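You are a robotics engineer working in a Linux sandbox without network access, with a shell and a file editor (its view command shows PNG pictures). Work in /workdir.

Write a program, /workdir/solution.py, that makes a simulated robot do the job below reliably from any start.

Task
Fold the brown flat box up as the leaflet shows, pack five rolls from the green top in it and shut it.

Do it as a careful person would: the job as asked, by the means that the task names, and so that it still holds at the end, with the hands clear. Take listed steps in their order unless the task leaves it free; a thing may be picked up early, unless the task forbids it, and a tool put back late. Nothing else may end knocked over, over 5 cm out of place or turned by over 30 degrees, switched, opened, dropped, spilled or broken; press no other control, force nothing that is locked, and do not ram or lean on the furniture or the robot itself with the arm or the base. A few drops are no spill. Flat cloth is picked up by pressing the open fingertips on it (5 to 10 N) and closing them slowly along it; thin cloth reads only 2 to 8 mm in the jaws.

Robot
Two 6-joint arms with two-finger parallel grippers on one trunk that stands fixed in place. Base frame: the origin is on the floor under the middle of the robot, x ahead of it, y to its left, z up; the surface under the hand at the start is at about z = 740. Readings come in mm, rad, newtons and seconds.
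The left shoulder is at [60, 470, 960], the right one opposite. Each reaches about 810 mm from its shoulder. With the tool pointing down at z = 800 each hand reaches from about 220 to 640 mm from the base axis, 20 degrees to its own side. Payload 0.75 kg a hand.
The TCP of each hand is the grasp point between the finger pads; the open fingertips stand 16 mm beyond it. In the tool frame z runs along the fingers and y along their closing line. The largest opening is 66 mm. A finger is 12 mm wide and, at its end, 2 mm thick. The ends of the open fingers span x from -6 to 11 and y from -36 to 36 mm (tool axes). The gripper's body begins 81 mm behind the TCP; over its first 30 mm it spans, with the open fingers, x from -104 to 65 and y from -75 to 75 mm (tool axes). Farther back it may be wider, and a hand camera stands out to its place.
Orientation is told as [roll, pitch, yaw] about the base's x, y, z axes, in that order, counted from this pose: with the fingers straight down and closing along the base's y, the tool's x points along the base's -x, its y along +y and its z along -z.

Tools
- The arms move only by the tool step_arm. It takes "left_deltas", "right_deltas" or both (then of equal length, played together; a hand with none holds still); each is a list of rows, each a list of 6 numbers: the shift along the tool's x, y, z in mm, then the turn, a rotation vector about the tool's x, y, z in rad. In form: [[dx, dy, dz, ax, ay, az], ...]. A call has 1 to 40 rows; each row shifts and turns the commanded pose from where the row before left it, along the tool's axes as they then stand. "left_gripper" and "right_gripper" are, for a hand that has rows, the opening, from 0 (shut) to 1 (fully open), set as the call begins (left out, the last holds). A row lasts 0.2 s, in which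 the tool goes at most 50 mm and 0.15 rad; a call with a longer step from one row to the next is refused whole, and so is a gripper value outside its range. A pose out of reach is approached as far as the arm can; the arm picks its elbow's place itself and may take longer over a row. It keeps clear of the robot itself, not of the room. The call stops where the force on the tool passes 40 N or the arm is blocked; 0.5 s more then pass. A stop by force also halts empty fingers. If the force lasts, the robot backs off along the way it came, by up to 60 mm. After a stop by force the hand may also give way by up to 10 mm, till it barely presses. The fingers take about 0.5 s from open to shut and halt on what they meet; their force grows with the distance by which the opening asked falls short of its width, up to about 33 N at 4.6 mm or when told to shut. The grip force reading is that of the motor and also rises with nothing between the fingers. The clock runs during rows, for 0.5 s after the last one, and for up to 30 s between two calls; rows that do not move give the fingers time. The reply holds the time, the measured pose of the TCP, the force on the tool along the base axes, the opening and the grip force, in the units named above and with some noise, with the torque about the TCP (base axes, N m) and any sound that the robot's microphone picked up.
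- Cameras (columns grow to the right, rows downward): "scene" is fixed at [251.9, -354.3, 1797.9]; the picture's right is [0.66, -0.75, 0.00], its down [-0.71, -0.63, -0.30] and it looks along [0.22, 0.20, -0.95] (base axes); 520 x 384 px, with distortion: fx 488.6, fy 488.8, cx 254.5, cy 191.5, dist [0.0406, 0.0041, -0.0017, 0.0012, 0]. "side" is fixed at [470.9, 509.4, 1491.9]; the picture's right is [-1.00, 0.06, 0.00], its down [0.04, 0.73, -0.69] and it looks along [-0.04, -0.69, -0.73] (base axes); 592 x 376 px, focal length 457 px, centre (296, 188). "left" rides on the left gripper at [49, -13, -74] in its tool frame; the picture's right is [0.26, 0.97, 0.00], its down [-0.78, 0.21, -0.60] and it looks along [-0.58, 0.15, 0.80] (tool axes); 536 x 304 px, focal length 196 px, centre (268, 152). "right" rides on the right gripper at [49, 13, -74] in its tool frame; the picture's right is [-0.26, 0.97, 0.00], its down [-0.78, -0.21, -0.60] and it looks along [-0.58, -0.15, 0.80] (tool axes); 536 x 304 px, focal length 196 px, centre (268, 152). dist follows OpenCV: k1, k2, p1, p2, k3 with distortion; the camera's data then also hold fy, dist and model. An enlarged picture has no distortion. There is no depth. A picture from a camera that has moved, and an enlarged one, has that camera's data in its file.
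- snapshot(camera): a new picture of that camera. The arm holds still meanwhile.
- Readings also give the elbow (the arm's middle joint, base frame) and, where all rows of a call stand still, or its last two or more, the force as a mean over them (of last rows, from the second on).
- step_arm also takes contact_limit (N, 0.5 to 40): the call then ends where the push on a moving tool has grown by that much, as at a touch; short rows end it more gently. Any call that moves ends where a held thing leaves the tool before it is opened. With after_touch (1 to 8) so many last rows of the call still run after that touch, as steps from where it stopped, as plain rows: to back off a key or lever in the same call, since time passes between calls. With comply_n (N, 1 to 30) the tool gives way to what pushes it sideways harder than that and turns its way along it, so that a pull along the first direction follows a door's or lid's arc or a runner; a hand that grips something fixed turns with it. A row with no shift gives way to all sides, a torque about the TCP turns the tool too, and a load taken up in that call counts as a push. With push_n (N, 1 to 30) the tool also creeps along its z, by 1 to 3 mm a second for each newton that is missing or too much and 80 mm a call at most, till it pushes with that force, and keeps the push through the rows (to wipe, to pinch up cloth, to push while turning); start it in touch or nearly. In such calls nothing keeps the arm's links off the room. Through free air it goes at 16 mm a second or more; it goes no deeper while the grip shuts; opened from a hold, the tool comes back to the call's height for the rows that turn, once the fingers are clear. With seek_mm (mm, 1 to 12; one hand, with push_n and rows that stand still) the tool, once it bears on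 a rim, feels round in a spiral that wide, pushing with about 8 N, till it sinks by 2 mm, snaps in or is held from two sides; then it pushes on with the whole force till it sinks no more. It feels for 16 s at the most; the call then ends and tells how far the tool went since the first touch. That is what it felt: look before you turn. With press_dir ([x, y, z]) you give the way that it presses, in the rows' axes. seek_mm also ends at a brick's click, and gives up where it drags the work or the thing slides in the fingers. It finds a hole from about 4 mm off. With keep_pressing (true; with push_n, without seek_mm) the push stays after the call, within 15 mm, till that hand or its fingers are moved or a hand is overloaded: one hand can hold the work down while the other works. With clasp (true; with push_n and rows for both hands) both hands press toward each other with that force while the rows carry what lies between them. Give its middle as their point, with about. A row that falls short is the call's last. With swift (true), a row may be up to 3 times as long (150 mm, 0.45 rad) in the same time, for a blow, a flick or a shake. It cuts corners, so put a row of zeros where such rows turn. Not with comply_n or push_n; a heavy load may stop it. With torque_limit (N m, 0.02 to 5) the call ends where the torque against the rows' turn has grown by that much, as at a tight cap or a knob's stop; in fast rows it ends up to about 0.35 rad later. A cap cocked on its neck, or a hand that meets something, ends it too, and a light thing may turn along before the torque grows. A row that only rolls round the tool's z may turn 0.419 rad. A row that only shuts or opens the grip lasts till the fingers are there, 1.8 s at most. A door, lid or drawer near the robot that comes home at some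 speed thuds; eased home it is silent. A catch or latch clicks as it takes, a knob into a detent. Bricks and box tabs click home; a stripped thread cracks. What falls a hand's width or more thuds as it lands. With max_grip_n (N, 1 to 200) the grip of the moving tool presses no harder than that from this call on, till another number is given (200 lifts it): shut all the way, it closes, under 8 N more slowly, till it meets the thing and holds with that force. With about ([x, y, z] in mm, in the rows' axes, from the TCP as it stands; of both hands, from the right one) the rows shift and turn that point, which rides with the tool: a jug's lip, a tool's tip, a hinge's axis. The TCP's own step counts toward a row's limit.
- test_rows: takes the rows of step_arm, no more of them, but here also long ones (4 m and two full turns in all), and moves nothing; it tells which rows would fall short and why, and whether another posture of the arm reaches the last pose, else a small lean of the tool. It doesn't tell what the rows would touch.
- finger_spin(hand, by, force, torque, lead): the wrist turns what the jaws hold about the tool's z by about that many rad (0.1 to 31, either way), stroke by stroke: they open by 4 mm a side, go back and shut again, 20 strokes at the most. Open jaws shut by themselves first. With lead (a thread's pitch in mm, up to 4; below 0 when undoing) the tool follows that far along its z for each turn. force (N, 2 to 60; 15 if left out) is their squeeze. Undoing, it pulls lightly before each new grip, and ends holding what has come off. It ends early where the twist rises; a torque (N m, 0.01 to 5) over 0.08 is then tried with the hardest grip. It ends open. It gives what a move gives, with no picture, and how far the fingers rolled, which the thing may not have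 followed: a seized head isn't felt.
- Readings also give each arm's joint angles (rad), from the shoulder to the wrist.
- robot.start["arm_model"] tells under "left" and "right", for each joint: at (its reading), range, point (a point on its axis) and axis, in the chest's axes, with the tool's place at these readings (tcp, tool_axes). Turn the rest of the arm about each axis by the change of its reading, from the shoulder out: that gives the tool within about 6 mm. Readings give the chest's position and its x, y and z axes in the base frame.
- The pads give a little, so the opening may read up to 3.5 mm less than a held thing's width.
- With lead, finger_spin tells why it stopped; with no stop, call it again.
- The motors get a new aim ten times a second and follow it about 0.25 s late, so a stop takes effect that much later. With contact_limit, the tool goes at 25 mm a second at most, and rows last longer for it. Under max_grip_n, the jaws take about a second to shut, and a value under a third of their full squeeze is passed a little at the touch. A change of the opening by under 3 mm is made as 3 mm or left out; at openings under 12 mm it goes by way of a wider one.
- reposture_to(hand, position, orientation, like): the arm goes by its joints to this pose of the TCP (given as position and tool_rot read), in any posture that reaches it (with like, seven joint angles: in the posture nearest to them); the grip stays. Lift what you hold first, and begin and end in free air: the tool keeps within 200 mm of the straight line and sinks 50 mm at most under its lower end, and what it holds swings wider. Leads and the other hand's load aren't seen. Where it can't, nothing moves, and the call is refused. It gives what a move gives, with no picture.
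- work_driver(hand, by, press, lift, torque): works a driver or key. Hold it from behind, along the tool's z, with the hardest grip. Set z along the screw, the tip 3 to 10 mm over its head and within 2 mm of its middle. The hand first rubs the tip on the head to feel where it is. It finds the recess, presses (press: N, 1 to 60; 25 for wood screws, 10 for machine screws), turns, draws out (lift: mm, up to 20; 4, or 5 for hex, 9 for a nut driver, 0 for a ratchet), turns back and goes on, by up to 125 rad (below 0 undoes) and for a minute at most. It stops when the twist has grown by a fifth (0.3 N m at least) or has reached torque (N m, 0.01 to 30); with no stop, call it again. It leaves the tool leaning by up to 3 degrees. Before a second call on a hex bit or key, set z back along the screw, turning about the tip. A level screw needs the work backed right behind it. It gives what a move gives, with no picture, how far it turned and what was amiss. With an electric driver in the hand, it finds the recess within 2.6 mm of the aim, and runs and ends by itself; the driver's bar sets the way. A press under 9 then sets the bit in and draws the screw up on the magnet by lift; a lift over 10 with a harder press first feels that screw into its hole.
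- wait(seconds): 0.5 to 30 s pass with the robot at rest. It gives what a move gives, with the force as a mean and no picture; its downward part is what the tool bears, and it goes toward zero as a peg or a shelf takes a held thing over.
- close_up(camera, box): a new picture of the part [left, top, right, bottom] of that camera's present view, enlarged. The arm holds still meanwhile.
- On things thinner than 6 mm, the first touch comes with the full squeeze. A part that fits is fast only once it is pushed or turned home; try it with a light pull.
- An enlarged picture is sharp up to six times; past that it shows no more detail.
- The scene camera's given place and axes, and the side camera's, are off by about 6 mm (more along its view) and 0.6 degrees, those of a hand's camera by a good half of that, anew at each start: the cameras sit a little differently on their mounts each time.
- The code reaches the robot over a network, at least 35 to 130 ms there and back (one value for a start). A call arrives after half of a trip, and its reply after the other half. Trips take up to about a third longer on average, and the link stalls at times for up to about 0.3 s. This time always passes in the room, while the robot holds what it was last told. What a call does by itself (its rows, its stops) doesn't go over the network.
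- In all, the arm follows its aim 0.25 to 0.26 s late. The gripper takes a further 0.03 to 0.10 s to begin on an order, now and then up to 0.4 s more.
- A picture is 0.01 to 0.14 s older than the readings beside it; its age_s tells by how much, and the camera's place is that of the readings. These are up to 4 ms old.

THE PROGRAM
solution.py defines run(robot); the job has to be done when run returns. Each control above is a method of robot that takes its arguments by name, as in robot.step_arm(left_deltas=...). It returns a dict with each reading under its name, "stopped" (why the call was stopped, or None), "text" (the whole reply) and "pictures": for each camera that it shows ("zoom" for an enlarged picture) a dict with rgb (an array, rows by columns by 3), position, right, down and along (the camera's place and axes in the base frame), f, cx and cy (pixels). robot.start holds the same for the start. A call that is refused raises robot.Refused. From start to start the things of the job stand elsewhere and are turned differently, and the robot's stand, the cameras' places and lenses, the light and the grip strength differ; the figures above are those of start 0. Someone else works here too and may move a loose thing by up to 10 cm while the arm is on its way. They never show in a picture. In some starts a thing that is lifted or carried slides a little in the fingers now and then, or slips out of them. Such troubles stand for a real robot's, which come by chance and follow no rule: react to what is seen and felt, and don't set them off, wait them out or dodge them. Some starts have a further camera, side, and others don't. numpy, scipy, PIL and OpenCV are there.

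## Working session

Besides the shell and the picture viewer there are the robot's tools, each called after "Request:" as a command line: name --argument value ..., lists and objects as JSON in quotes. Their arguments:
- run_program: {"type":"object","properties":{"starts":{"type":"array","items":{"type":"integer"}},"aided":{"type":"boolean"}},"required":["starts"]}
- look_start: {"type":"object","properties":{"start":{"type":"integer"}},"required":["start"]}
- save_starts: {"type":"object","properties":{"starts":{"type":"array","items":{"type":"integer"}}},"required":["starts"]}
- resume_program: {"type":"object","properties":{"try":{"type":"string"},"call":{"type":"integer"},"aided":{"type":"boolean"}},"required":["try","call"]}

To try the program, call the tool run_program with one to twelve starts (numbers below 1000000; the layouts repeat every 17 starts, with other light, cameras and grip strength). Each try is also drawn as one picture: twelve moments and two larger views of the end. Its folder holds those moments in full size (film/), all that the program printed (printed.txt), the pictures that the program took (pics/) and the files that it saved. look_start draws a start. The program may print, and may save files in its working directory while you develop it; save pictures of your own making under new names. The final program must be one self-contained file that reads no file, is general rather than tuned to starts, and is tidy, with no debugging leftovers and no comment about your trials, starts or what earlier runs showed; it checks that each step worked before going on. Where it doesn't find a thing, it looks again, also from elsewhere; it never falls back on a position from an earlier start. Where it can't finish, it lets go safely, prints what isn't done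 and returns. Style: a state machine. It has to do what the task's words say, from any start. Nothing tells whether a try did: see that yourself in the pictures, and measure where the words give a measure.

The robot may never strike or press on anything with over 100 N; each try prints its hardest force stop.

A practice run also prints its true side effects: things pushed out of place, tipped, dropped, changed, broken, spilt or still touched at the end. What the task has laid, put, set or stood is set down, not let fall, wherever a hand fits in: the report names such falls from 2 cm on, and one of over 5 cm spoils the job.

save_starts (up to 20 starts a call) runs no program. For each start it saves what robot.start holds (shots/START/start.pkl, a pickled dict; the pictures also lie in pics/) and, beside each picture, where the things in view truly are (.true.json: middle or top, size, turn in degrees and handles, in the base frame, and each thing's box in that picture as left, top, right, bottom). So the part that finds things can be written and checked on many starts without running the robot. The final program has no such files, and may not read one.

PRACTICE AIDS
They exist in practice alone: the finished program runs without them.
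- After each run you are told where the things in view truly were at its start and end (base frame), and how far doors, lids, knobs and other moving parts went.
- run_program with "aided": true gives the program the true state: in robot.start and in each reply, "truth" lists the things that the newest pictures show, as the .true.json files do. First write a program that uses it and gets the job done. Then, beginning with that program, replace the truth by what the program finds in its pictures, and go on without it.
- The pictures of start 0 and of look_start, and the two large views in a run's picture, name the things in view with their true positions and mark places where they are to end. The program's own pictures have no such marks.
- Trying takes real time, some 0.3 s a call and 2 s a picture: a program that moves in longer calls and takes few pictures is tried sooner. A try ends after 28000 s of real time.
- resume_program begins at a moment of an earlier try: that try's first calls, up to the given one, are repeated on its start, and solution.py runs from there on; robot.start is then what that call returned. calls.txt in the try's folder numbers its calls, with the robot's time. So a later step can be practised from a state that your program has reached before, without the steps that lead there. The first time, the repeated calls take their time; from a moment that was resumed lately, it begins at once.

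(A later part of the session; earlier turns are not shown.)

```bash
cd /workdir && cat src/4_rig.py src/5_moves.py
```

```text
# ------------------------------------------------------------------------------------------------------------ arms

LEVER = vec(450, 450, 350, 200, 200, 40)
STIFFNESS = vec(43, 265, 227, 10.4, 37, 10.4) * 1e3
FULL_GRIP = 200


def pose_read(reading, hand):
    rot = Rotation.from_euler("xyz", reading[hand + "_tool_rot"]).as_matrix() @ DOWN
    return frame(rot, reading[hand + "_position"])


def row_of(a, b):
    d = inverse(a) @ b
    return [float(x) for x in (*d[:3, 3], *rotvec_of(d[:3, :3]))]


class Hand:
    """One arm with its gripper and camera. It is led by its joints, ahead of them by what their friction takes."""

    def __init__(self, name, robot, world):
        self.name, self.robot, self.world = name, robot, world
        self.read(robot.start)
        self.learned = {1: np.zeros(6), -1: np.zeros(6)}
        self.taken_at, self.clicks, self.other = None, 0, None
        self.start_here()
        picture = robot.start["pictures"][name]
        self.given_mount, self.fitted_mount = inverse(self.reading) @ View(name, picture).given, None
        self.view(picture)

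    def read(self, reading):
        self.reading = pose_read(reading, self.name)
        listed = np.delete(reading[self.name + "_joint angles"], 2)
        q = joints_for(self.name, self.reading, listed)
        self.q = listed if q is None or abs(listed[4]) < 0.1 else q
        self.width = reading[self.name + "_width"]
        self.force, self.borne = np.linalg.norm(reading[self.name + "_ft_force"]), reading[self.name + "_ft_force"][2]

    def start_here(self):
        self.sent, self.aim = self.reading, self.q.copy()
        self.way, self.lag, self.run_up, self.press = np.zeros(6), np.zeros(6), np.zeros(6), 0.0

    def drop_plans(self):
        """Forgets what was planned and not played."""
        commanded = joints_for(self.name, self.sent, self.q)
        self.aim, self.press = self.q.copy(), 0.0
        self.lag = np.zeros(6) if commanded is None else np.clip(self.q - commanded, -0.03, 0.03)

    @property
    def pose(self):
        return self.world.tool(self.name, self.q)

    @property
    def goal(self):
        return self.world.tool(self.name, self.aim)

    def joints(self, pose):
        offset = self.world.x[JOINT_OFFSET[self.name]]
        q = joints_for(self.name, pose, self.aim + offset)
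        if q is None:
            raise Setback(f"a pose is out of the {self.name} hand's reach")
        return q - offset

    def wrist_turn(self, pose):
        """How far the last joint is turned at a pose; large where it is out of reach."""
        q = joints_for(self.name, pose)
        return 9.0 if q is None else abs(q[5])

    def friction_lag(self, q, way):
        behind = apply(arm_frames(self.name, q)[-1], vec(0, 0, -90))
        reach = np.linalg.norm((behind - SHOULDER[self.name])[:2])
        forward = vec(-4, -17, -6, -3, -7, -4) * 1e-3 + self.learned[1]
        backward = vec(3, max(12 + 0.1 * (reach - 280), 12), 10, 4, 3, 3) * 1e-3 + self.learned[-1]
        return np.where(way > 0, forward, backward)

    def plan(self, poses, step=30.0, twist=0.11, press=0.0, at=0.0):
        """Commands that carry the tool through true poses, at last pressing down with a point of its closing line."""
        commands, self.run_up = [], np.zeros(6)
        poses = spaced([self.goal] + list(poses), step, twist)
        for pose, push in zip(poses, np.linspace(self.press, press, len(poses) + 1)[1:]):
            q = self.joints(pose)
            dq = q - self.aim
            way = np.where(np.abs(dq) < 1e-6, self.way, np.sign(dq))
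            self.run_up = np.where(way == self.way, self.run_up, 0) + np.abs(dq)
            self.lag += np.clip(self.friction_lag(q, way) - self.lag, -8 * np.abs(dq), 8 * np.abs(dq))
            self.aim, self.way = q, way
            wrench = np.concatenate([-push * EZ, np.cross(pose[:3, :3] @ (TIP + at * EY), -push * EZ)])
            lead = jacobian(self.name, q).T @ wrench / STIFFNESS
            lead[1] *= np.interp(self.lag[1], (-0.01, 0.02), (1.0, 1.35))
            commands.append(arm_frames(self.name, q - self.lag + lead)[-1])
        self.press = press
        return commands

    def correction(self):
        """The next command that takes up what is left of the joints' misses."""
        miss = self.aim - self.q
        for j in np.flatnonzero(np.abs(miss) * LEVER > 0.5):
            way = np.sign(miss[j])
            ahead = self.q[j] - (self.aim[j] - self.lag[j])
            usual = self.friction_lag(self.aim, np.full(6, way))[j]
            if way != self.way[j] or way * (ahead - usual) > 0.004:
                self.lag[j] = usual + way * 0.002
            else:
                self.lag[j] -= 0.8 * miss[j]
            self.way[j] = way
        return arm_frames(self.name, self.aim - self.lag)[-1]

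    def send(self, commands, width=None, grip=None):
        """Plays commands, with an opening in mm and a limit on the grip in N."""
        orders = {} if grip is None else {"max_grip_n": grip}
        if width is not None:
            orders[self.name + "_gripper"] = float(np.clip(width / OPEN, 0, 1))
        while commands:
            commands = spaced([self.sent] + commands, 48, 0.14)
            part, commands = commands[:40], commands[40:]
            orders[self.name + "_deltas"] = [row_of(a, b) for a, b in zip([self.sent] + part, part)]
            reply = self.robot.step_arm(**orders)
            self.read(reply)
            self.other.read(reply)
            self.sent = part[-1]
            self.listen(reply)
            beyond = next((key for key in reply if "out of reach" in key), None)
            if reply["stopped"]:
                row, kept = re.search(r"row (\d+)", reply["stopped"]), self.other.sent
                self.other.sent = self.other.reading
                self.reset_commands(reply)
                if not ("left the tool" in reply["stopped"] and row) or self.taken_at is not None:
                    self.other.start_here()
                    self.start_here()
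                    raise Setback(reply["stopped"])
                commands = part[int(row.group(1)) - 1:] + commands
                if self.other.press or self.other.width < 20:
                    self.other.send([kept])
            elif beyond:
                self.reset_commands(reply)
                self.start_here()
                raise Setback(beyond)

    def reset_commands(self, reply):
        """After a stop the commanded pose is not known; this makes it that of the readings."""
        position, angles, joints = (list(reply[f"{self.name}_{key}"]) for key in ("position", "tool_rot", "joint angles"))
        self.sent = self.reading
        with contextlib.suppress(self.robot.Refused):
            self.listen(self.robot.reposture_to(hand=self.name, position=position, orientation=angles, like=joints))

    def listen(self, reply):
        self.clicks += str(reply.get("heard", "")).count("click")

    def push(self, poses, width=None, grip=None, settle=0, tolerance=1.0, **way):
        """Goes through poses, in touch with something or not, and corrects the last up to `settle` times."""
        self.send(self.plan(poses, **way), width, grip)
        self.settle(settle, tolerance)

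    def move(self, poses, width=None, grip=None, settle=0, tolerance=1.0, **way):
        """Goes through poses in free air, and learns from the miss how the joints lag."""
        self.send(self.plan(poses, **way), width, grip)
        for j in np.flatnonzero(self.run_up > 0.02):
            self.learned[int(self.way[j])][j] += 0.4 * np.clip(self.q[j] - self.aim[j], -0.015, 0.015)
        self.settle(settle, tolerance)

    def settle(self, times, tolerance):
        for _ in range(times):
            mm, degrees = apart(self.goal @ shift(*TIP), self.pose @ shift(*TIP))
            if mm < tolerance and degrees < tolerance / 2:
                return
            self.send([self.correction()])

    def set_width(self, width, rows=2, grip=None):
        self.send([self.sent] * rows, width, grip)

    def travel(self, goal, width=None, above=110.0, then=(), **way):
        """Goes up, across and down to a pose, turning the wrist the way that keeps it off its stops."""
        a, b = self.pose, goal.copy()
        a[2, 3], b[2, 3] = max(a[2, 3], TABLE_Z + above), max(b[2, 3], TABLE_Z + above)
        a, b = (pose if (near := within_reach(self.name, pose, 6)) is None else near for pose in (a, b))
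        qa = self.joints(a) + self.world.x[JOINT_OFFSET[self.name]]
        qb = joints_for(self.name, b)
        if qb is None:
            raise Setback(f"a pose is out of the {self.name} hand's reach")
        if abs(qb[3]) > 2:
            qb = joints_for(self.name, b, np.zeros(6))
        path = [frame(arm_frames(self.name, qa + k * (qb - qa))[-1][:3, :3], a[:3, 3] + k * (b - a)[:3, 3])
                for k in np.linspace(0, 1, 7)]
        path = [pose if (near := within_reach(self.name, pose, 5)) is None else near for pose in path]
        grip = FULL_GRIP if self.taken_at is None else None
        self.move(path + [goal, *then], width, grip, step=45, twist=0.13, **way)

    def view(self, picture):
        view = View(self.name, picture)
        if self.fitted_mount is None and self.width > OPEN - 4:
            self.fitted_mount = fit_mount(view, self.given_mount, self.width)
        q = joints_for(self.name, view.given @ inverse(self.given_mount), self.q)
        view.joints = self.q.copy() if q is None or abs(self.q[4]) < 0.1 else q
        view.mount = self.given_mount if self.fitted_mount is None else self.fitted_mount
        view.pose = self.world.camera(view)
        return view

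    def look(self):
        view = self.view(self.robot.snapshot(camera=self.name)["pictures"][self.name])
        view.hide(view.pose @ inverse(view.mount), self.width)
        view.hide(self.other.pose, self.other.width)
        return view


def jaws(base, side, point, roll, width, lean=0.0):
    """Jaws that close along a frame's x, with the inner fingertip at a point and the outer one rolled up."""
    rot = turn_deg(-EY, roll) @ turn_deg(EX, lean) @ np.column_stack([side * EY, side * EX, -EZ])
    return base @ frame(rot, point - rot @ (TIP - side * width / 2 * EY))


class Across:
    """Poses of a hand whose jaws close across one of the box's creases, in that crease's frame."""

    def __init__(self, hand, name, along=0.0, lean=0.0):
        self.hand, self.local, self.lean = hand, crease_frame(name, along), lean
        turns = {}
        for self.side in (1, -1):
            upright = within_reach(hand.name, self.inner(vec(0, 0, 20), 0, OPEN, 0))
            turns[self.side] = 9.0 if upright is None else hand.wrist_turn(upright)
        self.side = min(turns, key=turns.get)

    @property
    def frame(self):
        return self.hand.world.box() @ self.local

    def inner(self, point, roll, width, lean=None):
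        return jaws(self.frame, self.side, point, roll, width, self.lean if lean is None else lean)

    def middle(self, point, roll, width, lean=None):
        return self.inner(point - width / 2 * xz(roll), roll, width, lean)

    def outer(self, point, roll, width=OPEN, lean=None):
        return self.inner(point - width * xz(roll), roll, width, lean)

    def inner_tip(self):
        return apply(inverse(self.frame) @ self.hand.pose, TIP - self.side * self.hand.width / 2 * EY)
# ----------------------------------------------------------------------------------------------------------- moves

PRESSED = -0.5
MOST_ROLL = 47
PAD_SLOPE = 5.0
BACK_SLOPE = 24.7
FLAP_ALONG = {"near side": 0, "far side": -45, "near wing": -227, "far wing": -245, "tuck": 0, "rim": 0}


def up(mm):
    return shift(0, 0, mm)


def span(length, pin, fold, roll):
    """With the inner fingertip `pin` before the crease: the opening at which the outer finger meets the flap, and
    how far up its pad the flap's edge is."""
    over = length * sin(fold - roll) - pin * sin(roll) - HALF * cos(roll)
    if fold - roll > 90 - PAD_SLOPE:
        return (pin * sin(fold) + HALF + HALF * cos(fold)) / sin(fold - roll), over
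    reach = (length * cos(fold) + pin) * cos(roll) + (length * sin(fold) - HALF) * sin(roll)
    return reach + HALF * sin(fold - roll) - sin(PAD_SLOPE) * over, over


def rest_after(fold):
    """Where a crease springs back to from a fold."""
    return max(0.59 * (fold - 15), 0.0)


class FlapPass:
    """One pass of one hand over a flap: the inner finger pins the card, the outer one rolls the flap up and over."""

    def __init__(self, across, name):
        self.across, self.hand, self.name = across, across.hand, name
        self.length = FLAP_LENGTH[name]
        self.start = max(self.hand.world.fold(name), 0.0)
        extent = span(self.length, 0, self.start, 0)[0]
        self.pin = min(61 - extent, 12 if self.start < 8 else 0.8 * self.length)
        self.width = min(extent + self.pin + 5, OPEN)
        self.roll = np.interp(self.start, (6, 10, 30), (-2.4, -1.5, 1))

    def over(self, height=None):
        if height is None:
            height = max(self.length * sin(self.start) + 14, 30)
        return self.across.inner(vec(-self.pin, 0, height), self.roll, self.width)

    def lean(self):
        """The lean along the crease that keeps the wrist from lying straight as the hand rolls."""
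        def bend(lean):
            poses = (self.across.inner(vec(-20, 0, 30), roll, 2, lean) for roll in range(25, 53, 7))
            return min(0.4, *(0 if (q := joints_for(self.hand.name, pose)) is None else q[4] for pose in poses))
        return max((0, 10, -10), key=lambda lean: bend(lean) - abs(lean) * 1e-3)

    def draw_in(self):
        """Draws the outer fingertip along the top against the flap's edge, so that the inner one lands as far from
        the crease as the jaws allow. If it stood on the rim, the lip would bend at its second crease instead."""
        hand, at = self.hand, self.across.side * self.width / 2

        def pose(height):
            return self.across.outer(vec(self.width - self.pin, 0, height - HALF), -6.5, self.width)

        down = hand.plan([pose(0)], 3, 0.05) + hand.plan([pose(-1)], 0.5, 0.1, 5, at)
        self.pin += 9
        hand.send(down + hand.plan([pose(-1)], 2, 0.1, 5, at))

    def land(self):
        hand = self.hand
        at = -self.across.side * self.width * np.interp(self.start, (6, 10, 30), (0.25, 0.45, 0.5))
        hand.move([self.over()], settle=1)
        hand.move([self.over(5)], step=15, settle=2, tolerance=0.8)
        if self.name == "rim":
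            self.draw_in()
        hand.send(hand.plan([self.over(0)], 4, 0.1)
                  + hand.plan([self.over(PRESSED)], 0.3, 0.1, 14, at))
        if not 21 < hand.force < 28:
            hand.push([self.over(PRESSED)], press=np.clip(39 - hand.force, 4, 24), at=at)

    def fold(self, last):
        """Folds the flap toward `last` as far as this hold allows; gives how far that is."""
        hand, across, length, start = self.hand, self.across, self.length, self.start
        side, lean = across.side, self.lean()
        outward = unit((across.frame[:3, 3] - SHOULDER[hand.name])[:2]) @ across.frame[:2, 0]
        press = min(hand.press, 14) + np.interp(outward, (-0.7, 0, 0.7), (-2, 1, 5))
        tip, pin, pull, first = self.pin, self.pin, 0.0, []
        if start < 38:
            hand.set_width(self.width - 14, rows=1, grip=8)
            tip, pin, pull = -across.inner_tip()[0], hand.width + 0.5 - span(length, 0, start, 0)[0], 3.0
            first = hand.plan([across.inner(vec(-tip - pull, 0, PRESSED), self.roll, hand.width)], 2, 0.025,
                              press, -side * hand.width / 4)
        over = span(length, pin, start, 0)[1]
        most = next((roll for roll in range(MOST_ROLL, 20, -3)
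                     if spare_reach(hand.name, across.inner(vec(-tip - 6, 0, 0), roll, 15, lean)) > 12), 20)
        rolls = np.linspace(0, most, 48)
        folds = [a + min(math.degrees(math.asin(min((over + pin * sin(a) + HALF * cos(a)) / length, 1))), 80)
                 for a in rolls]
        end = last if folds[-1] - most > 43 else min(folds[-1], last)
        pad = most + PAD_SLOPE
        while span(length, pin, end, most)[0] < 3 or (
                end > 140 and (length * cos(end) + pin) * cos(pad) + (length * sin(end) - HALF) * sin(pad) < 0):
            end -= 1

        def at(fold):
            roll = np.interp(fold, folds, rolls)
            width = span(length, pin, fold, roll)[0]
            point = vec(-tip - pull * (1 + min((fold - start) / 40, 1)), 0, PRESSED)
            return across.inner(point, roll, width, lean * np.clip((roll - 12) / 20, 0, 1)), width

        stops = np.linspace(start, end, math.ceil((end - start) / 22) + 1)
        for a, b in zip(stops, stops[1:]):
            width, press = at(b)[1], max(press - max(hand.force - 30, 0) - 1.5 * (a > 60), 6)
            path = hand.plan([at(fold)[0] for fold in np.linspace(a, b, 4)[1:]], 4, 0.035 if a < 25 else 0.06,
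                             press, -side * width / 2)
            try:
                hand.send(first + path, max(width - (6 if b < 100 else 1.5), 0), 9 if b < 70 else 13)
            except Setback:
                end = (a + b) / 2
                break
            first = []
        tip, pull = -across.inner_tip()[0], 0.0
        hand.push([at(end)[0]], press=4, at=-side * hand.width / 2)
        back = max(rest_after(end), start) - 6
        for fold in np.linspace(end, back, math.ceil((end - back) / 24) + 1)[1:]:
            pose, width = at(fold)
            hand.push([pose], width + 1, FULL_GRIP, step=8, twist=0.1, press=3, at=-side * width / 2)
        hand.send(hand.plan([up(3) @ pose], 2, 0.1) + hand.plan([up(length + 14) @ pose], 25, 0.1))
        return end


FINGERTIP = np.array([(x, y, 0) for x in (-4.65, 4.65) for y in (0, 3.1)])


def ear_pose(hand, name, fold, width=20.0, gap=0.0):
    """One fingertip low on the outer face of an ear that stands at this fold, leaning away from the other hand."""
    s, e = (1 if "far" in name else -1), (1 if "front" in name else -1)
    box, ear = hand.world.box(), panel_frames({PANELS[name][0]: 77, name: fold})[name]
    point, normal = apply(ear, vec(118.5 * s, 126 * e, -HALF)), -ear[:3, 2]
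    lean = turn_deg(EY, s * np.interp(fold, (20, 70, 140), (5, 0, -16)))
    pose = within_reach(hand.name, box @ about(point, lean) @ pointing(point, -90 * e, 24, 180), 19)
    if pose is None:
        raise Setback(f"the {name} is out of reach")
    clear = (-(FINGERTIP * (1, -s * e, 1)) @ (inverse(box) @ pose)[:3, :3].T @ normal).max()
    aside = box[:3, :3] @ (normal * clear + s * gap * EX)
    return frame(pos=aside) @ pose @ shift(0, s * e * width / 2, 0)


def ear_view(name):
    """Where a hand looks at an ear from, in the box's frame."""
    s, e = (1 if "far" in name else -1), (1 if "front" in name else -1)
    return pointing(vec(50 * s - 20, 125 * e, 100), -75 * e, 10)


def lip_point(front, lip, r, off=0.0):
    """A point on the outer face of the rim and inner wall, r from the rim's crease (the front crease's frame)."""
    return (WALL * xz(front) + RIM * xz(front + min(0.75 * lip, 90)) + (r - RIM) * xz(front + lip)
            + (HALF + off) * xz(front + lip - 90))


def front_folds(front, lip):
    rim = min(0.75 * lip, 82)
    return {"front": front, "rim": rim, "inner": lip - rim}


def side_pose(box, name, r, fold, out=0.0, lift=0.0):
    """The right hand astride a side wall, r from its crease, leaning to the back."""
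    s = 1 if "far" in name else -1
    tip = vec(s * (106.5 + r * cos(fold) + out), -25, r * sin(fold) + lift)
    return box @ about(tip, turn_deg(EY, s * (90 - fold))) @ pointing(tip, 90, 25, 180)


def paddle(across, back, lid, at=134.0, width=OPEN):
    """The back of the inner finger under the lid, `at` from its crease."""
    roll = -45
    end = WALL * xz(back) + LID * xz(back + lid) + HALF * xz(back + lid - 90)
    tip = end - (LID - at) * xz(max(back + lid, 90 + BACK_SLOPE + roll))
    return across.inner(tip + 3.1 * xz(roll) * np.clip((160 - back - lid) / 50, 0, 1), roll, width)


def poke(across, y, z, roll=-50):
    """Shut fingertips that come from before the front wall, at a point of the box's middle plane."""
    return across.inner(vec(y - 81.6, 0, z - HALF) + 3.1 * xz(roll), roll, 0)


def tuck_face(rise, fold, r, off=0.0):
    """y and z of a point on the tuck flap's outer face, with the lid risen by an angle from shut."""
    way = rise - fold
    return (vec(-81.6 + LID * cos(rise), 54.2 + LID * sin(rise)) + r * vec(cos(way), sin(way))
            + (HALF + off) * vec(-sin(way), cos(way)))


def roll_hold(hand, point, tilt, others, floor=TABLE_Z, fits=None):
    """The pose in which a hand, so much tilted, has a roll with its fingers clear of the other rolls, or None."""
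    if np.linalg.norm(point - SHOULDER[hand][:2]) > 600 + HAND * sin(tilt):
        return None
    outward = bearing(point - SHOULDER[hand][:2])
    for toward in outward + np.array(sorted(range(-85, 91, 5), key=abs)):
        pose = pointing(vec(*point, floor + 13), toward, tilt) @ shift(0, 0, 6)
        fingers = apply(pose, [(TIP[0], side * 39, 8) for side in (1, -1)])[:, :2]
        if (all(np.linalg.norm(fingers - other, axis=1).min() > ROLL_RADIUS + 15 for other in others)
                and (fits is None or fits(pose)) and all(is_handy(hand, up(z) @ pose) for z in (0, 65))):
            return pose
    return None


def clear_of_walls(box, pose):
    """Whether the open fingers stay off the walls of the box as the tool comes straight down to a pose."""
    fingers = apply(inverse(box) @ pose, [finger_section(side, 62, back) for side in (1, -1) for back in (0, 25, 48)])
    return (np.abs(fingers[..., 0]) < 106).all() and (np.abs(fingers[..., 1] + 2.5) < 75).all()
```

```bash
cd /workdir && cat src/2_vision.py src/3_world.py
```

```text
# -------------------------------------------------------------------------------------------------------- pictures

def ramp(values, low, high):
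    return np.clip((values - low) / (high - low), 0, 1)


class View:
    """One picture with its camera. Its layer `card` is 1 on brown card, -1 on the green top and 0 elsewhere."""

    def __init__(self, name, picture):
        self.name = name
        right, down = unit(picture["right"]), np.asarray(picture["down"], float)
        down = unit(down - right * (down @ right))
        self.given = frame(np.column_stack([right, down, np.cross(right, down)]), picture["position"])
        self.pose, self.joints, self.box = self.given, None, None
        self.f = vec(picture["f"], picture.get("fy", picture["f"]))
        self.centre = vec(picture["cx"], picture["cy"]) - 0.5
        self.dist = np.asarray(picture.get("dist", np.zeros(5)), float)
        self.size = picture["rgb"].shape[1::-1]
        smooth = cv2.GaussianBlur(picture["rgb"].astype(np.float32), (0, 0), 0.8) + 4.0
        self.light = np.ascontiguousarray(smooth[..., 1])
        self.white = np.log(np.minimum(smooth[..., 0], smooth[..., 2]))
        red, blue = np.log(smooth[..., 0] / self.light), np.log(smooth[..., 2] / self.light)
        self.tone = red - blue
        self.card = (ramp(red, 0.03, 0.09) * ramp(-blue, 0.11, 0.18) - ramp(-red, 0.08, 0.15)) * ramp(self.light, 14, 26)
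        self.shade = np.log(self.light + 15)
        self.hidden = np.zeros(self.size[::-1], np.uint8)

    def hide(self, tool, width):
        """Leaves a gripper's fingers out of what is taken for the box."""
        for side in (1, -1):
            rails = np.stack([finger_section(side, width, back) for back in (-2, 100)], 1)
            corners = np.vstack([clipped(rail) for rail in apply(inverse(self.pose) @ tool, rails)])
            if len(corners) >= 3:
                fill_hull(self.hidden, self.pixels(corners))

    def pixels(self, points):
        """Pixel places of points given in the camera's frame."""
        xy = points[..., :2] / np.maximum(points[..., 2:], 1.0)
        if self.dist.any():
            k1, k2, p1, p2, k3 = self.dist[:5]
            r2 = np.minimum((xy ** 2).sum(-1), 1.0)
            x, y = xy[..., 0], xy[..., 1]
            g = 1 + r2 * (k1 + r2 * (k2 + r2 * k3))
            xy = np.stack([x * g + 2 * p1 * x * y + p2 * (r2 + 2 * x * x),
                           y * g + p1 * (r2 + 2 * y * y) + 2 * p2 * x * y], -1)
        return xy * self.f + self.centre

    def project(self, points):
        return self.pixels(apply(inverse(self.pose), points))

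    def inside(self, pixels, margin=1.0):
        return ((pixels > margin) & (pixels < vec(*self.size) - 1 - margin)).all(-1)

    def shows(self, pixels, margin=1.0):
        return self.inside(pixels, margin) & (self.sample(self.hidden, pixels) == 0)

    @staticmethod
    def sample(layer, pixels):
        p = np.clip(pixels, -9, 9999).astype(np.float32)
        rows = p.reshape(len(p), -1, 2)
        values = cv2.remap(layer, rows[..., 0], rows[..., 1], cv2.INTER_LINEAR, borderMode=cv2.BORDER_REPLICATE)
        return values.reshape(p.shape[:-1])

    def from_above(self, layer, grid):
        """A layer's values at a grid of points, and which of them are in the picture."""
        at = self.project(grid)
        return self.sample(layer, at), self.inside(at) & (apply(inverse(self.pose), grid)[..., 2] > 0)


def finger_section(side, width, back):
    """The corners of a finger, with some room round it, so far behind its tip (tool frame)."""
    return np.array([(x, side * (width / 2 + y), TIP[2] - back)
                     for x in (-3 - 0.35 * back, 8 + 0.22 * back) for y in (-1 + 0.05 * back, 4 + 0.46 * back)])


def level_grid(low, high, cell, z):
    x, y = np.meshgrid(np.arange(low[0], high[0], cell), np.arange(low[1], high[1], cell), indexing="ij")
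    return np.dstack([x, y, np.full(x.shape, z)])


def on_panel(name, points):
    """Which points of a panel's plane lie within its outline."""
    corners = np.array(PANELS[name][3], float)
    sides, to = np.roll(corners, -1, 0) - corners, points[:, None, :2] - corners
    return (sides[:, 0] * to[..., 1] > sides[:, 1] * to[..., 0]).all(1)


def make_edges(name, spacing=4.0):
    """Points along a panel's edges, the edge's direction there, and whether it is cut rather than creased."""
    corners = np.array(PANELS[name][3], float)
    points, ways = [], []
    for a, b in zip(corners, np.roll(corners, -1, 0)):
        count = int(np.linalg.norm(b - a) / spacing)
        for i in range(count):
            point = a + (b - a) * (i + 0.5) / count
            on_tab = name == "inner" and point[1] > 190 and 38 < abs(point[0]) < 78
            if not on_tab:
                points.append([*point, 0.0])
                ways.append([*unit(b - a), 0.0])
    points, ways = np.array(points), np.array(ways)
    return points, ways, ~np.any([on_panel(other, points + 2 * np.cross(ways, EZ)) for other in PANELS], 0)


EDGES = {name: make_edges(name) for name in PANELS}


def clipped(polygon, nearest=8.0):
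    """The part of a polygon that lies before the camera."""
    if polygon[:, 2].min() >= nearest:
        return polygon
    out = []
    for a, b in zip(polygon, np.roll(polygon, -1, 0)):
        if a[2] >= nearest:
            out.append(a)
        if (a[2] >= nearest) != (b[2] >= nearest):
            out.append(a + (b - a) * (nearest - a[2]) / (b[2] - a[2]))
    return np.array(out).reshape(-1, 3)


def fill_hull(mask, pixels):
    cv2.fillConvexPoly(mask, cv2.convexHull((np.clip(pixels, -8000, 8000) * 8).astype(np.int32)), 1, shift=3)


def box_mask(view, box_in_camera, frames, panels=PANELS):
    mask = np.zeros(view.size[::-1], np.uint8)
    for name in panels:
        faces = np.split(apply(box_in_camera @ frames[name], CORNERS[name]), 2)
        corners = np.vstack([clipped(face) for face in faces])
        if len(corners) >= 3:
            fill_hull(mask, view.pixels(corners))
    return mask


def edges_in_view(view, name, panel_in_camera):
    """A panel's edge points in the picture: on the panel, their pixels, normals there, and pixels for a mm."""
    points, ways, _ = EDGES[name]
    placed = apply(panel_in_camera, points)
    at = view.pixels(placed)
    keep = (placed[:, 2] > 25) & view.shows(at, 3)
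    along = (view.pixels(apply(panel_in_camera, points + ways)) - at)[keep]
    normals = along[:, ::-1] * (1, -1) / np.maximum(np.linalg.norm(along, axis=1), 1e-6)[:, None]
    return points[keep], at[keep], normals, view.f[0] / placed[keep, 2]


def card_edges(view, at, normals, halves):
    """How far along each normal, within so many pixels, brown card gives way to green or grey; nan where it doesn't."""
    index, rows = np.arange(49), np.arange(len(at))
    steps = np.outer(halves, np.linspace(-1, 1, 49))
    lines = at[:, None] + normals[:, None] * steps[..., None]
    tone, card, light = (view.sample(layer, lines) for layer in (view.tone, view.card, view.light))
    seen = view.shows(lines, 0)
    ahead = index + 2 * np.clip(np.round(62 / halves), 1, 14).astype(int)[:, None]
    beyond = rows[:, None], np.minimum(ahead, 48)
    ground = ((card < -0.3) | ((np.abs(tone) < 0.15) & (light > 60))) & seen
    drop = tone - tone[beyond]
    good = (drop > 0.3) & (card > 0.5) & seen & ground[beyond] & (ahead <= 48)
    j = np.argmax(np.where(good, drop - 0.1 * np.abs(index + ahead - 48) / 24, -9), 1)
    part = np.clip((tone - tone[beyond][rows, j, None]) / np.maximum(drop[rows, j, None], 0.3), 0, 1)
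    part = part * ((index >= j[:, None]) & (index <= ahead[rows, j, None]))
    return np.where(good[rows, j], steps[rows, j] + (part.sum(1) - 0.5) * halves / 24, np.nan)


class Outline:
    """The points where the card is seen to end against the green top, near the model's outline."""

    def __init__(self, view, box_in_camera, frames, reach, panels):
        self.view, self.groups = view, []
        mask = box_mask(view, box_in_camera, frames)
        for name in panels:
            placed = box_in_camera @ frames[name]
            points, middle, normals, scales = edges_in_view(view, name, placed)
            for normal in (normals, -normals) if len(points) else ():
                rise = ((view.pixels(apply(placed, points + EZ)) - middle) * normal).sum(1)
                edge = points + np.outer(np.sign(rise), EZ) * CARD / 2
                at = view.pixels(apply(placed, edge))
                beyond = at[:, None] + normal[:, None] * (1.5 + np.outer(scales, [0.5, 2.0, 4.0]))[..., None]
                free = view.sample(mask, beyond).max(1) == 0
                if free.any():
                    offsets = card_edges(view, at, normal, np.maximum(reach * scales, 2.0) + 3.0)
                    found = free & np.isfinite(offsets)
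                    if found.any():
                        self.groups.append((name, edge[found], (at + normal * offsets[:, None])[found],
                                            (normal / np.maximum(scales, 1.5)[:, None])[found]))
        self.count = sum(len(group[1]) for group in self.groups)

    def misfit(self, box_in_camera, frames):
        return np.concatenate([((self.view.pixels(apply(box_in_camera @ frames[name], points)) - at) * normals).sum(1)
                               for name, points, at, normals in self.groups])


def outline_clash(view, box_in_camera, frames):
    """The share of the model's outline at which the picture shows green within it or card outside it."""
    mask = box_mask(view, box_in_camera, frames)
    agree = clash = 0
    for name in PANELS:
        _, at, normals, scales = edges_in_view(view, name, box_in_camera @ frames[name])
        if len(at):
            step = normals * (2 + 4 * scales)[:, None]
            probes = np.stack([at + step, at - step], 1)
            within = view.sample(mask, probes) > 0
            seen = view.sample(view.card, probes) * np.where(within, 1, -1)
            seen = seen[(within[:, 0] != within[:, 1]) & view.shows(probes).all(1)]
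            agree += (seen > 0.5).all(1).sum()
            clash += (seen < -0.5).any(1).sum()
    return (clash + 2) / (agree + clash + 2)


def edge_support(view, box_in_camera, frames, panels=PANELS, play=1.0):
    """How much of these panels' edges the picture shows within `play` mm of the model's, and how much it lacks."""
    placed = {name: box_in_camera @ frames[name] for name in PANELS}
    points = np.vstack([apply(placed[name], EDGES[name][0]) for name in panels])
    ways = np.vstack([EDGES[name][1] @ placed[name][:3, :3].T for name in panels])
    cut = np.concatenate([EDGES[name][2] for name in panels])
    at = view.pixels(points)
    visible = (points[:, 2] > 25) & view.shows(at, 3)
    for name in PANELS:
        into = inverse(placed[name])
        eye, local = into[:3, 3], apply(into, points)
        behind = local[:, 2] * np.sign(eye[2]) < -1.0
        through = eye + (local - eye) * (eye[2] / np.where(behind, eye[2] - local[:, 2], 1))[:, None]
        visible &= ~(behind & on_panel(name, through))
    if not visible.any():
        return np.zeros(2)
    along = (view.pixels(points + ways) - at)[visible]
    length = np.maximum(np.linalg.norm(along, axis=1), 1e-6)
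    normals = along[:, ::-1] * (1, -1) / length[:, None]
    halves = (HALF + play) * view.f[0] / points[visible, 2] + 0.5
    lines = at[visible, None] + normals[:, None] * np.outer(halves, np.linspace(-1, 1, 9))[..., None]
    (shade, tone, card), (shade2, tone2, card2) = (
        [view.sample(layer, lines + k * normals[:, None]) for layer in (view.shade, view.tone, view.card)]
        for k in (-1.2, 1.2))
    step = np.maximum(ramp(np.abs(shade - shade2), 0.06, 0.16), ramp(np.abs(tone - tone2), 0.12, 0.3))
    found = (step * (np.maximum(card, card2) > 0.4) * (np.minimum(shade, shade2) > 3.75)).max(1)
    known = cut[visible] & (np.abs(card) > 0.4).all(1) & (np.abs(card2) > 0.4).all(1)
    _, cell = np.unique(at[visible] // 8 @ (1, 1000), return_inverse=True)
    crowding = np.maximum(np.bincount(cell, np.minimum(length, 2.5))[cell] / 2.5, 1)
    return np.array([found, known * (1 - found)]) @ (np.minimum(length, 1) / crowding)


def likeness(view, box_in_camera, frames, panels=PANELS, play=1.0):
    """A score for the edges that the model shares with the picture, and for the card rather than green it covers."""
    covered = view.card[box_mask(view, box_in_camera, frames) > view.hidden].sum()
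    scale = view.f[0] / (view.given[2, 3] - TABLE_Z)
    return edge_support(view, box_in_camera, frames, panels, play) @ (1, -0.7) + covered / scale ** 2 / 80


def likely_folds(sights, folds, options, count=4):
    """The few options for some folds, unlike each other, whose edges the pictures show best."""
    moving = carried_by(options[0])
    scores = [sum(likeness(*sight, panel_frames({**folds, **option}), moving, 2.0) for sight in sights)
              for option in options]
    chosen = []
    for index in np.argsort(scores)[::-1]:
        option = options[index]
        if len(chosen) < count and all(max(abs(option[name] - other[name]) for name in option) > 8 for other in chosen):
            chosen.append(option)
    return chosen


def find_box(view, folds, near, yaws):
    """Place and yaw at which the box's shape best fits the card that a fixed camera sees, and how well."""
    cell, half = 4.0, 96
    grid = level_grid((-60, -900), (960, 560), cell, TABLE_Z)
    card, seen = view.from_above(view.card, grid)
    card = (card * seen).astype(np.float32)
    frames, eye = panel_frames(folds), view.pose[:3, 3]
    best = (-np.inf, None)
    for yaw in yaws:
        shape = np.zeros((2 * half + 1, 2 * half + 1), np.uint8)
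        for name in PANELS:
            rays = apply(on_table(*near, yaw) @ frames[name], CORNERS[name]) - eye
            shadow = (eye + rays * (TABLE_Z - eye[2]) / rays[:, 2:])[:, :2]
            fill_hull(shape, ((shadow - near) / cell + half)[:, ::-1])
        around = cv2.dilate(shape, np.ones((13, 13), np.uint8)) - shape
        score = cv2.filter2D(card, -1, (shape / shape.sum() - around / around.sum()).astype(np.float32) / 2,
                             borderType=cv2.BORDER_CONSTANT)
        i, j = np.unravel_index(np.argmax(score), score.shape)
        best = max(best, (score[i, j], (*grid[i, j, :2], yaw)), key=lambda entry: entry[0])
    return vec(*best[1]), best[0]


def find_rolls(view, low, high, floor=TABLE_Z, cell=1.5):
    """Middles of the white rolls that lie flat between two corners, the clearest first."""
    grid = level_grid(np.subtract(low, 40), np.add(high, 40), cell, floor + ROLL_HEIGHT)
    white, seen = view.from_above(view.white, grid)
    card, _ = view.from_above(view.card, grid)
    offsets = level_grid((-39, -39), (39.1, 39.1), cell, 0)
    radius, angle = np.hypot(offsets[..., 0], offsets[..., 1]), np.arctan2(offsets[..., 1], offsets[..., 0])

    def mean(layer, inner, outer, part=True):
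        area = ((radius >= inner) & (radius < outer) & part).astype(np.float32)
        return cv2.filter2D(layer.astype(np.float32), -1, area / area.sum(), borderType=cv2.BORDER_CONSTANT)

    ring = np.sort([mean(white, 16, 26, np.cos(angle - k * math.pi / 4) > 0.92) for k in range(8)], 0)[1]
    contrast = np.minimum(ring - mean(white, 0, 10), ring - mean(white, 29, 37))
    valid = (mean(seen, 0, 37) > 0.99) & (mean(np.abs(card), 29, 39) > 0.3)
    sharp = np.where(valid & (contrast > 0.3), mean(white, 21, 27) - mean(white, 27.5, 33), 0)
    rolls = []
    while sharp.max() > 0.15:
        middle = grid[np.unravel_index(np.argmax(sharp), sharp.shape)]
        distance = np.linalg.norm(grid - middle, axis=2)
        weights = np.where(distance < 5, np.maximum(sharp - 0.85 * sharp.max(), 0), 0)
        rolls.append(np.tensordot(weights, grid[..., :2], 2) / weights.sum())
        sharp[distance < 45] = 0
    return rolls


def fingertip_outline(side, width):
    """Points on the outline of one fingertip as its hand camera sees it, with the outline's direction (tool frame)."""
    a, b, c = (vec(x, side * (width / 2 + y), TIP[2]) for x, y in ((-2.1, 0), (7.2, 0), (7.2, 3.1)))
    from_a, from_c = vec(-0.35, side * 0.1, -1), vec(0.22, side * 0.39, -1)
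    backs = np.arange(3, 30, 2.5)
    points = [a + (b - a) * t for t in (0.25, 0.4, 0.6, 0.75)]
    points += [a + from_a * t for t in backs] + [c + from_c * t for t in backs]
    return np.array(points), np.array([EX] * 4 + [-from_a] * len(backs) + [from_c] * len(backs))


def robust_step(misfit, jac, x, centre, prior, scale, noise=0.0):
    """Least squares with Cauchy weights and a Gaussian prior, linear about x; gives the estimate and its information."""
    y = x
    for _ in range(4):
        r = misfit + jac @ (y - x)
        w = 1 / (1 + (r / scale) ** 2) / max(scale, noise) ** 2
        info = jac.T @ (jac * w[:, None]) + prior
        y = y - np.linalg.solve(info, jac.T @ (w * r) + prior @ (y - centre))
    return y, info


def fit_mount(view, mount, width):
    """The hand camera's true place on the tool, from where it sees the open fingertips; None if it doesn't see them."""
    x, sigma = np.zeros(6), vec(2.5, 2.5, 4, 0.005, 0.005, 0.005)
    for reach in (14, 8, 4, 2, 2):
        into, found = inverse(mount @ nudge(x)), []
        steps = np.arange(-reach - 3, reach + 3.01, 0.25)
        for side in (1, -1):
            points, ways = fingertip_outline(side, width)
            at = view.pixels(apply(into, points))
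            along = view.pixels(apply(into, points + ways)) - at
            normals = side * along[:, ::-1] * (1, -1) / np.linalg.norm(along, axis=1)[:, None]
            lines = view.sample(view.light, at[:, None] + normals[:, None] * steps[:, None])
            for point, pixel, normal, line in zip(points, at, normals, lines):
                dark, bright = line[:-20], line[20:]
                score = np.where((dark < 0.55 * bright) & (dark < 70), (bright - dark) / (dark + 20), 0)
                j = int(np.argmax(score))
                if score[j] > 0.6:
                    part = np.clip((bright[j] - line[j:j + 21]) / (bright[j] - dark[j]), 0, 1)
                    found.append((point, pixel + normal * (steps[j] + (part.sum() - 0.5) * 0.25), normal))
        if len(found) < 30:
            return None
        points, pixels, normals = (np.array(column) for column in zip(*found))

        def misfit(y):
            return ((view.pixels(apply(inverse(mount @ nudge(y)), points)) - pixels) * normals).sum(1)

        jac = np.column_stack([(misfit(x + e) - misfit(x)) / e.sum() for e in np.diag(sigma * 1e-3)])
        x, _ = robust_step(misfit(x), jac, x, np.zeros(6), np.diag(sigma ** -2), reach / 5)
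    return mount @ nudge(x) if (np.abs(misfit(x)) < 0.5).sum() >= 36 else None
# ----------------------------------------------------------------------------------------------------------- world

PLACE = slice(0, 3)
FOLDS = slice(3, 17)
FIXED_CAMERA = {"scene": slice(17, 23), "side": slice(23, 29)}
JOINT_OFFSET = {"left": slice(29, 35), "right": slice(35, 41)}
PLAY = {"left": slice(41, 47), "right": slice(47, 53)}
MOUNT_TURN = {"left": slice(53, 56), "right": slice(56, 59)}
PLAY_SIGMA = vec(0.6, 0.6, 0.6, 0.002, 0.002, 0.002)


def fold_index(name):
    return FOLDS.start + HINGES.index(name)


class World:
    """Kalman estimate of the box's place and folds, of the arms' joint offsets and of the cameras' mounts."""

    def __init__(self):
        self.x, sigma = np.zeros(59), np.zeros(59)
        sigma[PLACE], sigma[FOLDS] = (30, 30, 0.1), 0.05
        for part in FIXED_CAMERA.values():
            sigma[part] = (6, 6, 10, 0.01, 0.01, 0.01)
        for hand in SHOULDER:
            sigma[JOINT_OFFSET[hand]] = (0.015, 0.015, 0.02, 0.04, 0.04, 0.04)
            sigma[PLAY[hand]], sigma[MOUNT_TURN[hand]] = PLAY_SIGMA, 0.005
        self.cov = np.diag(sigma ** 2)

    def box(self, x=None):
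        return on_table(*(self.x if x is None else x)[PLACE])

    def folds(self, x=None):
        return dict(zip(HINGES, (self.x if x is None else x)[FOLDS]))

    def fold(self, name):
        return self.x[fold_index(name)]

    def reset(self, index, value, sigma):
        self.x[index] = value
        self.cov[index, :] = self.cov[:, index] = 0
        self.cov[index, index] = sigma ** 2

    def expect(self, folds, sigma):
        for name, angle in folds.items():
            self.reset(fold_index(name), angle, sigma)

    def loosen(self, mm, degrees):
        self.cov[PLACE, PLACE] += np.diag(vec(mm, mm, math.radians(degrees)) ** 2)

    def moved_to(self, box):
        self.x[PLACE] = *box[:2, 3], math.radians(bearing(box[:, 0]))
        self.loosen(8, 3)

    def tool(self, hand, q, x=None):
        return arm_frames(hand, q + (self.x if x is None else x)[JOINT_OFFSET[hand]])[-1]

    def camera(self, view, x=None):
        x = self.x if x is None else x
        if view.name in FIXED_CAMERA:
            return view.given @ nudge(x[FIXED_CAMERA[view.name]])
        return (self.tool(view.name, view.joints, x) @ nudge(x[PLAY[view.name]])
                @ about(TIP, turn(x[MOUNT_TURN[view.name]])) @ view.mount)

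    def box_in(self, view, x=None):
        return inverse(self.camera(view, x)) @ self.box(x)

    def fit(self, view, x, reaches, panels):
        """The estimate and its covariance after fitting these panels' outline from x on; None without enough of it."""
        parts = [PLACE, FOLDS] + [table[view.name] for table in (FIXED_CAMERA, JOINT_OFFSET, PLAY, MOUNT_TURN)
                                  if view.name in table]
        steps, prior = np.diag(np.sqrt(np.diag(self.cov)) * 1e-3), np.linalg.inv(self.cov)
        for reach in reaches:
            placed, frames = self.box_in(view, x), panel_frames(self.folds(x))
            outline = Outline(view, placed, frames, reach, panels)
            if outline.count < 12:
                return None
            misfit, jac = outline.misfit(placed, frames), np.zeros((outline.count, len(x)))
            for part in parts:
                for i in np.flatnonzero(steps.diagonal()[part] > (1e-4 if part is FOLDS else 0)) + part.start:
                    y = x + steps[i]
                    moved = (placed, panel_frames(self.folds(y))) if part is FOLDS else (self.box_in(view, y), frames)
                    jac[:, i] = (outline.misfit(*moved) - misfit) / steps[i, i]
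            x, info = robust_step(misfit, jac, x, self.x, prior, max(reach / 4, 0.4), 0.5)
        cov = np.linalg.inv(info)
        return x, (cov + cov.T) / 2

    def see(self, view, options=(), reach=12, earlier=()):
        """Takes in a picture of the box and tells whether the model fits it.

        It chooses among the options for unsure folds, with the help of earlier pictures of the box as it stands.
        """
        sights = [(other, other.box) for other in earlier]
        if view.name in PLAY:
            for i, sigma in enumerate(PLAY_SIGMA):
                self.reset(PLAY[view.name].start + i, 0.0, sigma)
        steady = [name for name in PANELS if not options or name not in carried_by(options[0])]
        x = (self.fit(view, self.x, [r for r in (40, 24, 12, 6) if r <= reach], steady) or [self.x])[0]
        trials = []
        for option in likely_folds([(view, self.box_in(view, x))] + sights, self.folds(x), options) if options else [{}]:
            trial, guess = copy.deepcopy(self), x.copy()
            trial.expect(option, 6.0)
            guess[FOLDS] = np.where([name in option for name in HINGES], trial.x[FOLDS], x[FOLDS])
            fitted = trial.fit(view, guess, (8, 4, 2, 1.5), PANELS)
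            if fitted:
                seen = view, self.box_in(view, fitted[0]), panel_frames(self.folds(fitted[0]))
                shown, lacking = edge_support(*seen)
                if outline_clash(*seen) < 0.25 and lacking < 0.4 * shown:
                    surprise = np.minimum(((fitted[0] - self.x)[FOLDS] / 15) ** 2, 10).sum()
                    support = sum(likeness(*sight, seen[2]) for sight in [seen[:2]] + sights)
                    trials.append((support - surprise, fitted))
        if not trials:
            return False
        _, fitted = max(trials, key=lambda trial: trial[0])
        self.x, self.cov = fitted
        for name in options[0] if options else ():
            if self.cov[fold_index(name), fold_index(name)] > 9:
                self.expect({name: self.fold(name)}, 3.0)
        view.pose, view.box = self.camera(view), self.box_in(view)
        return True
```

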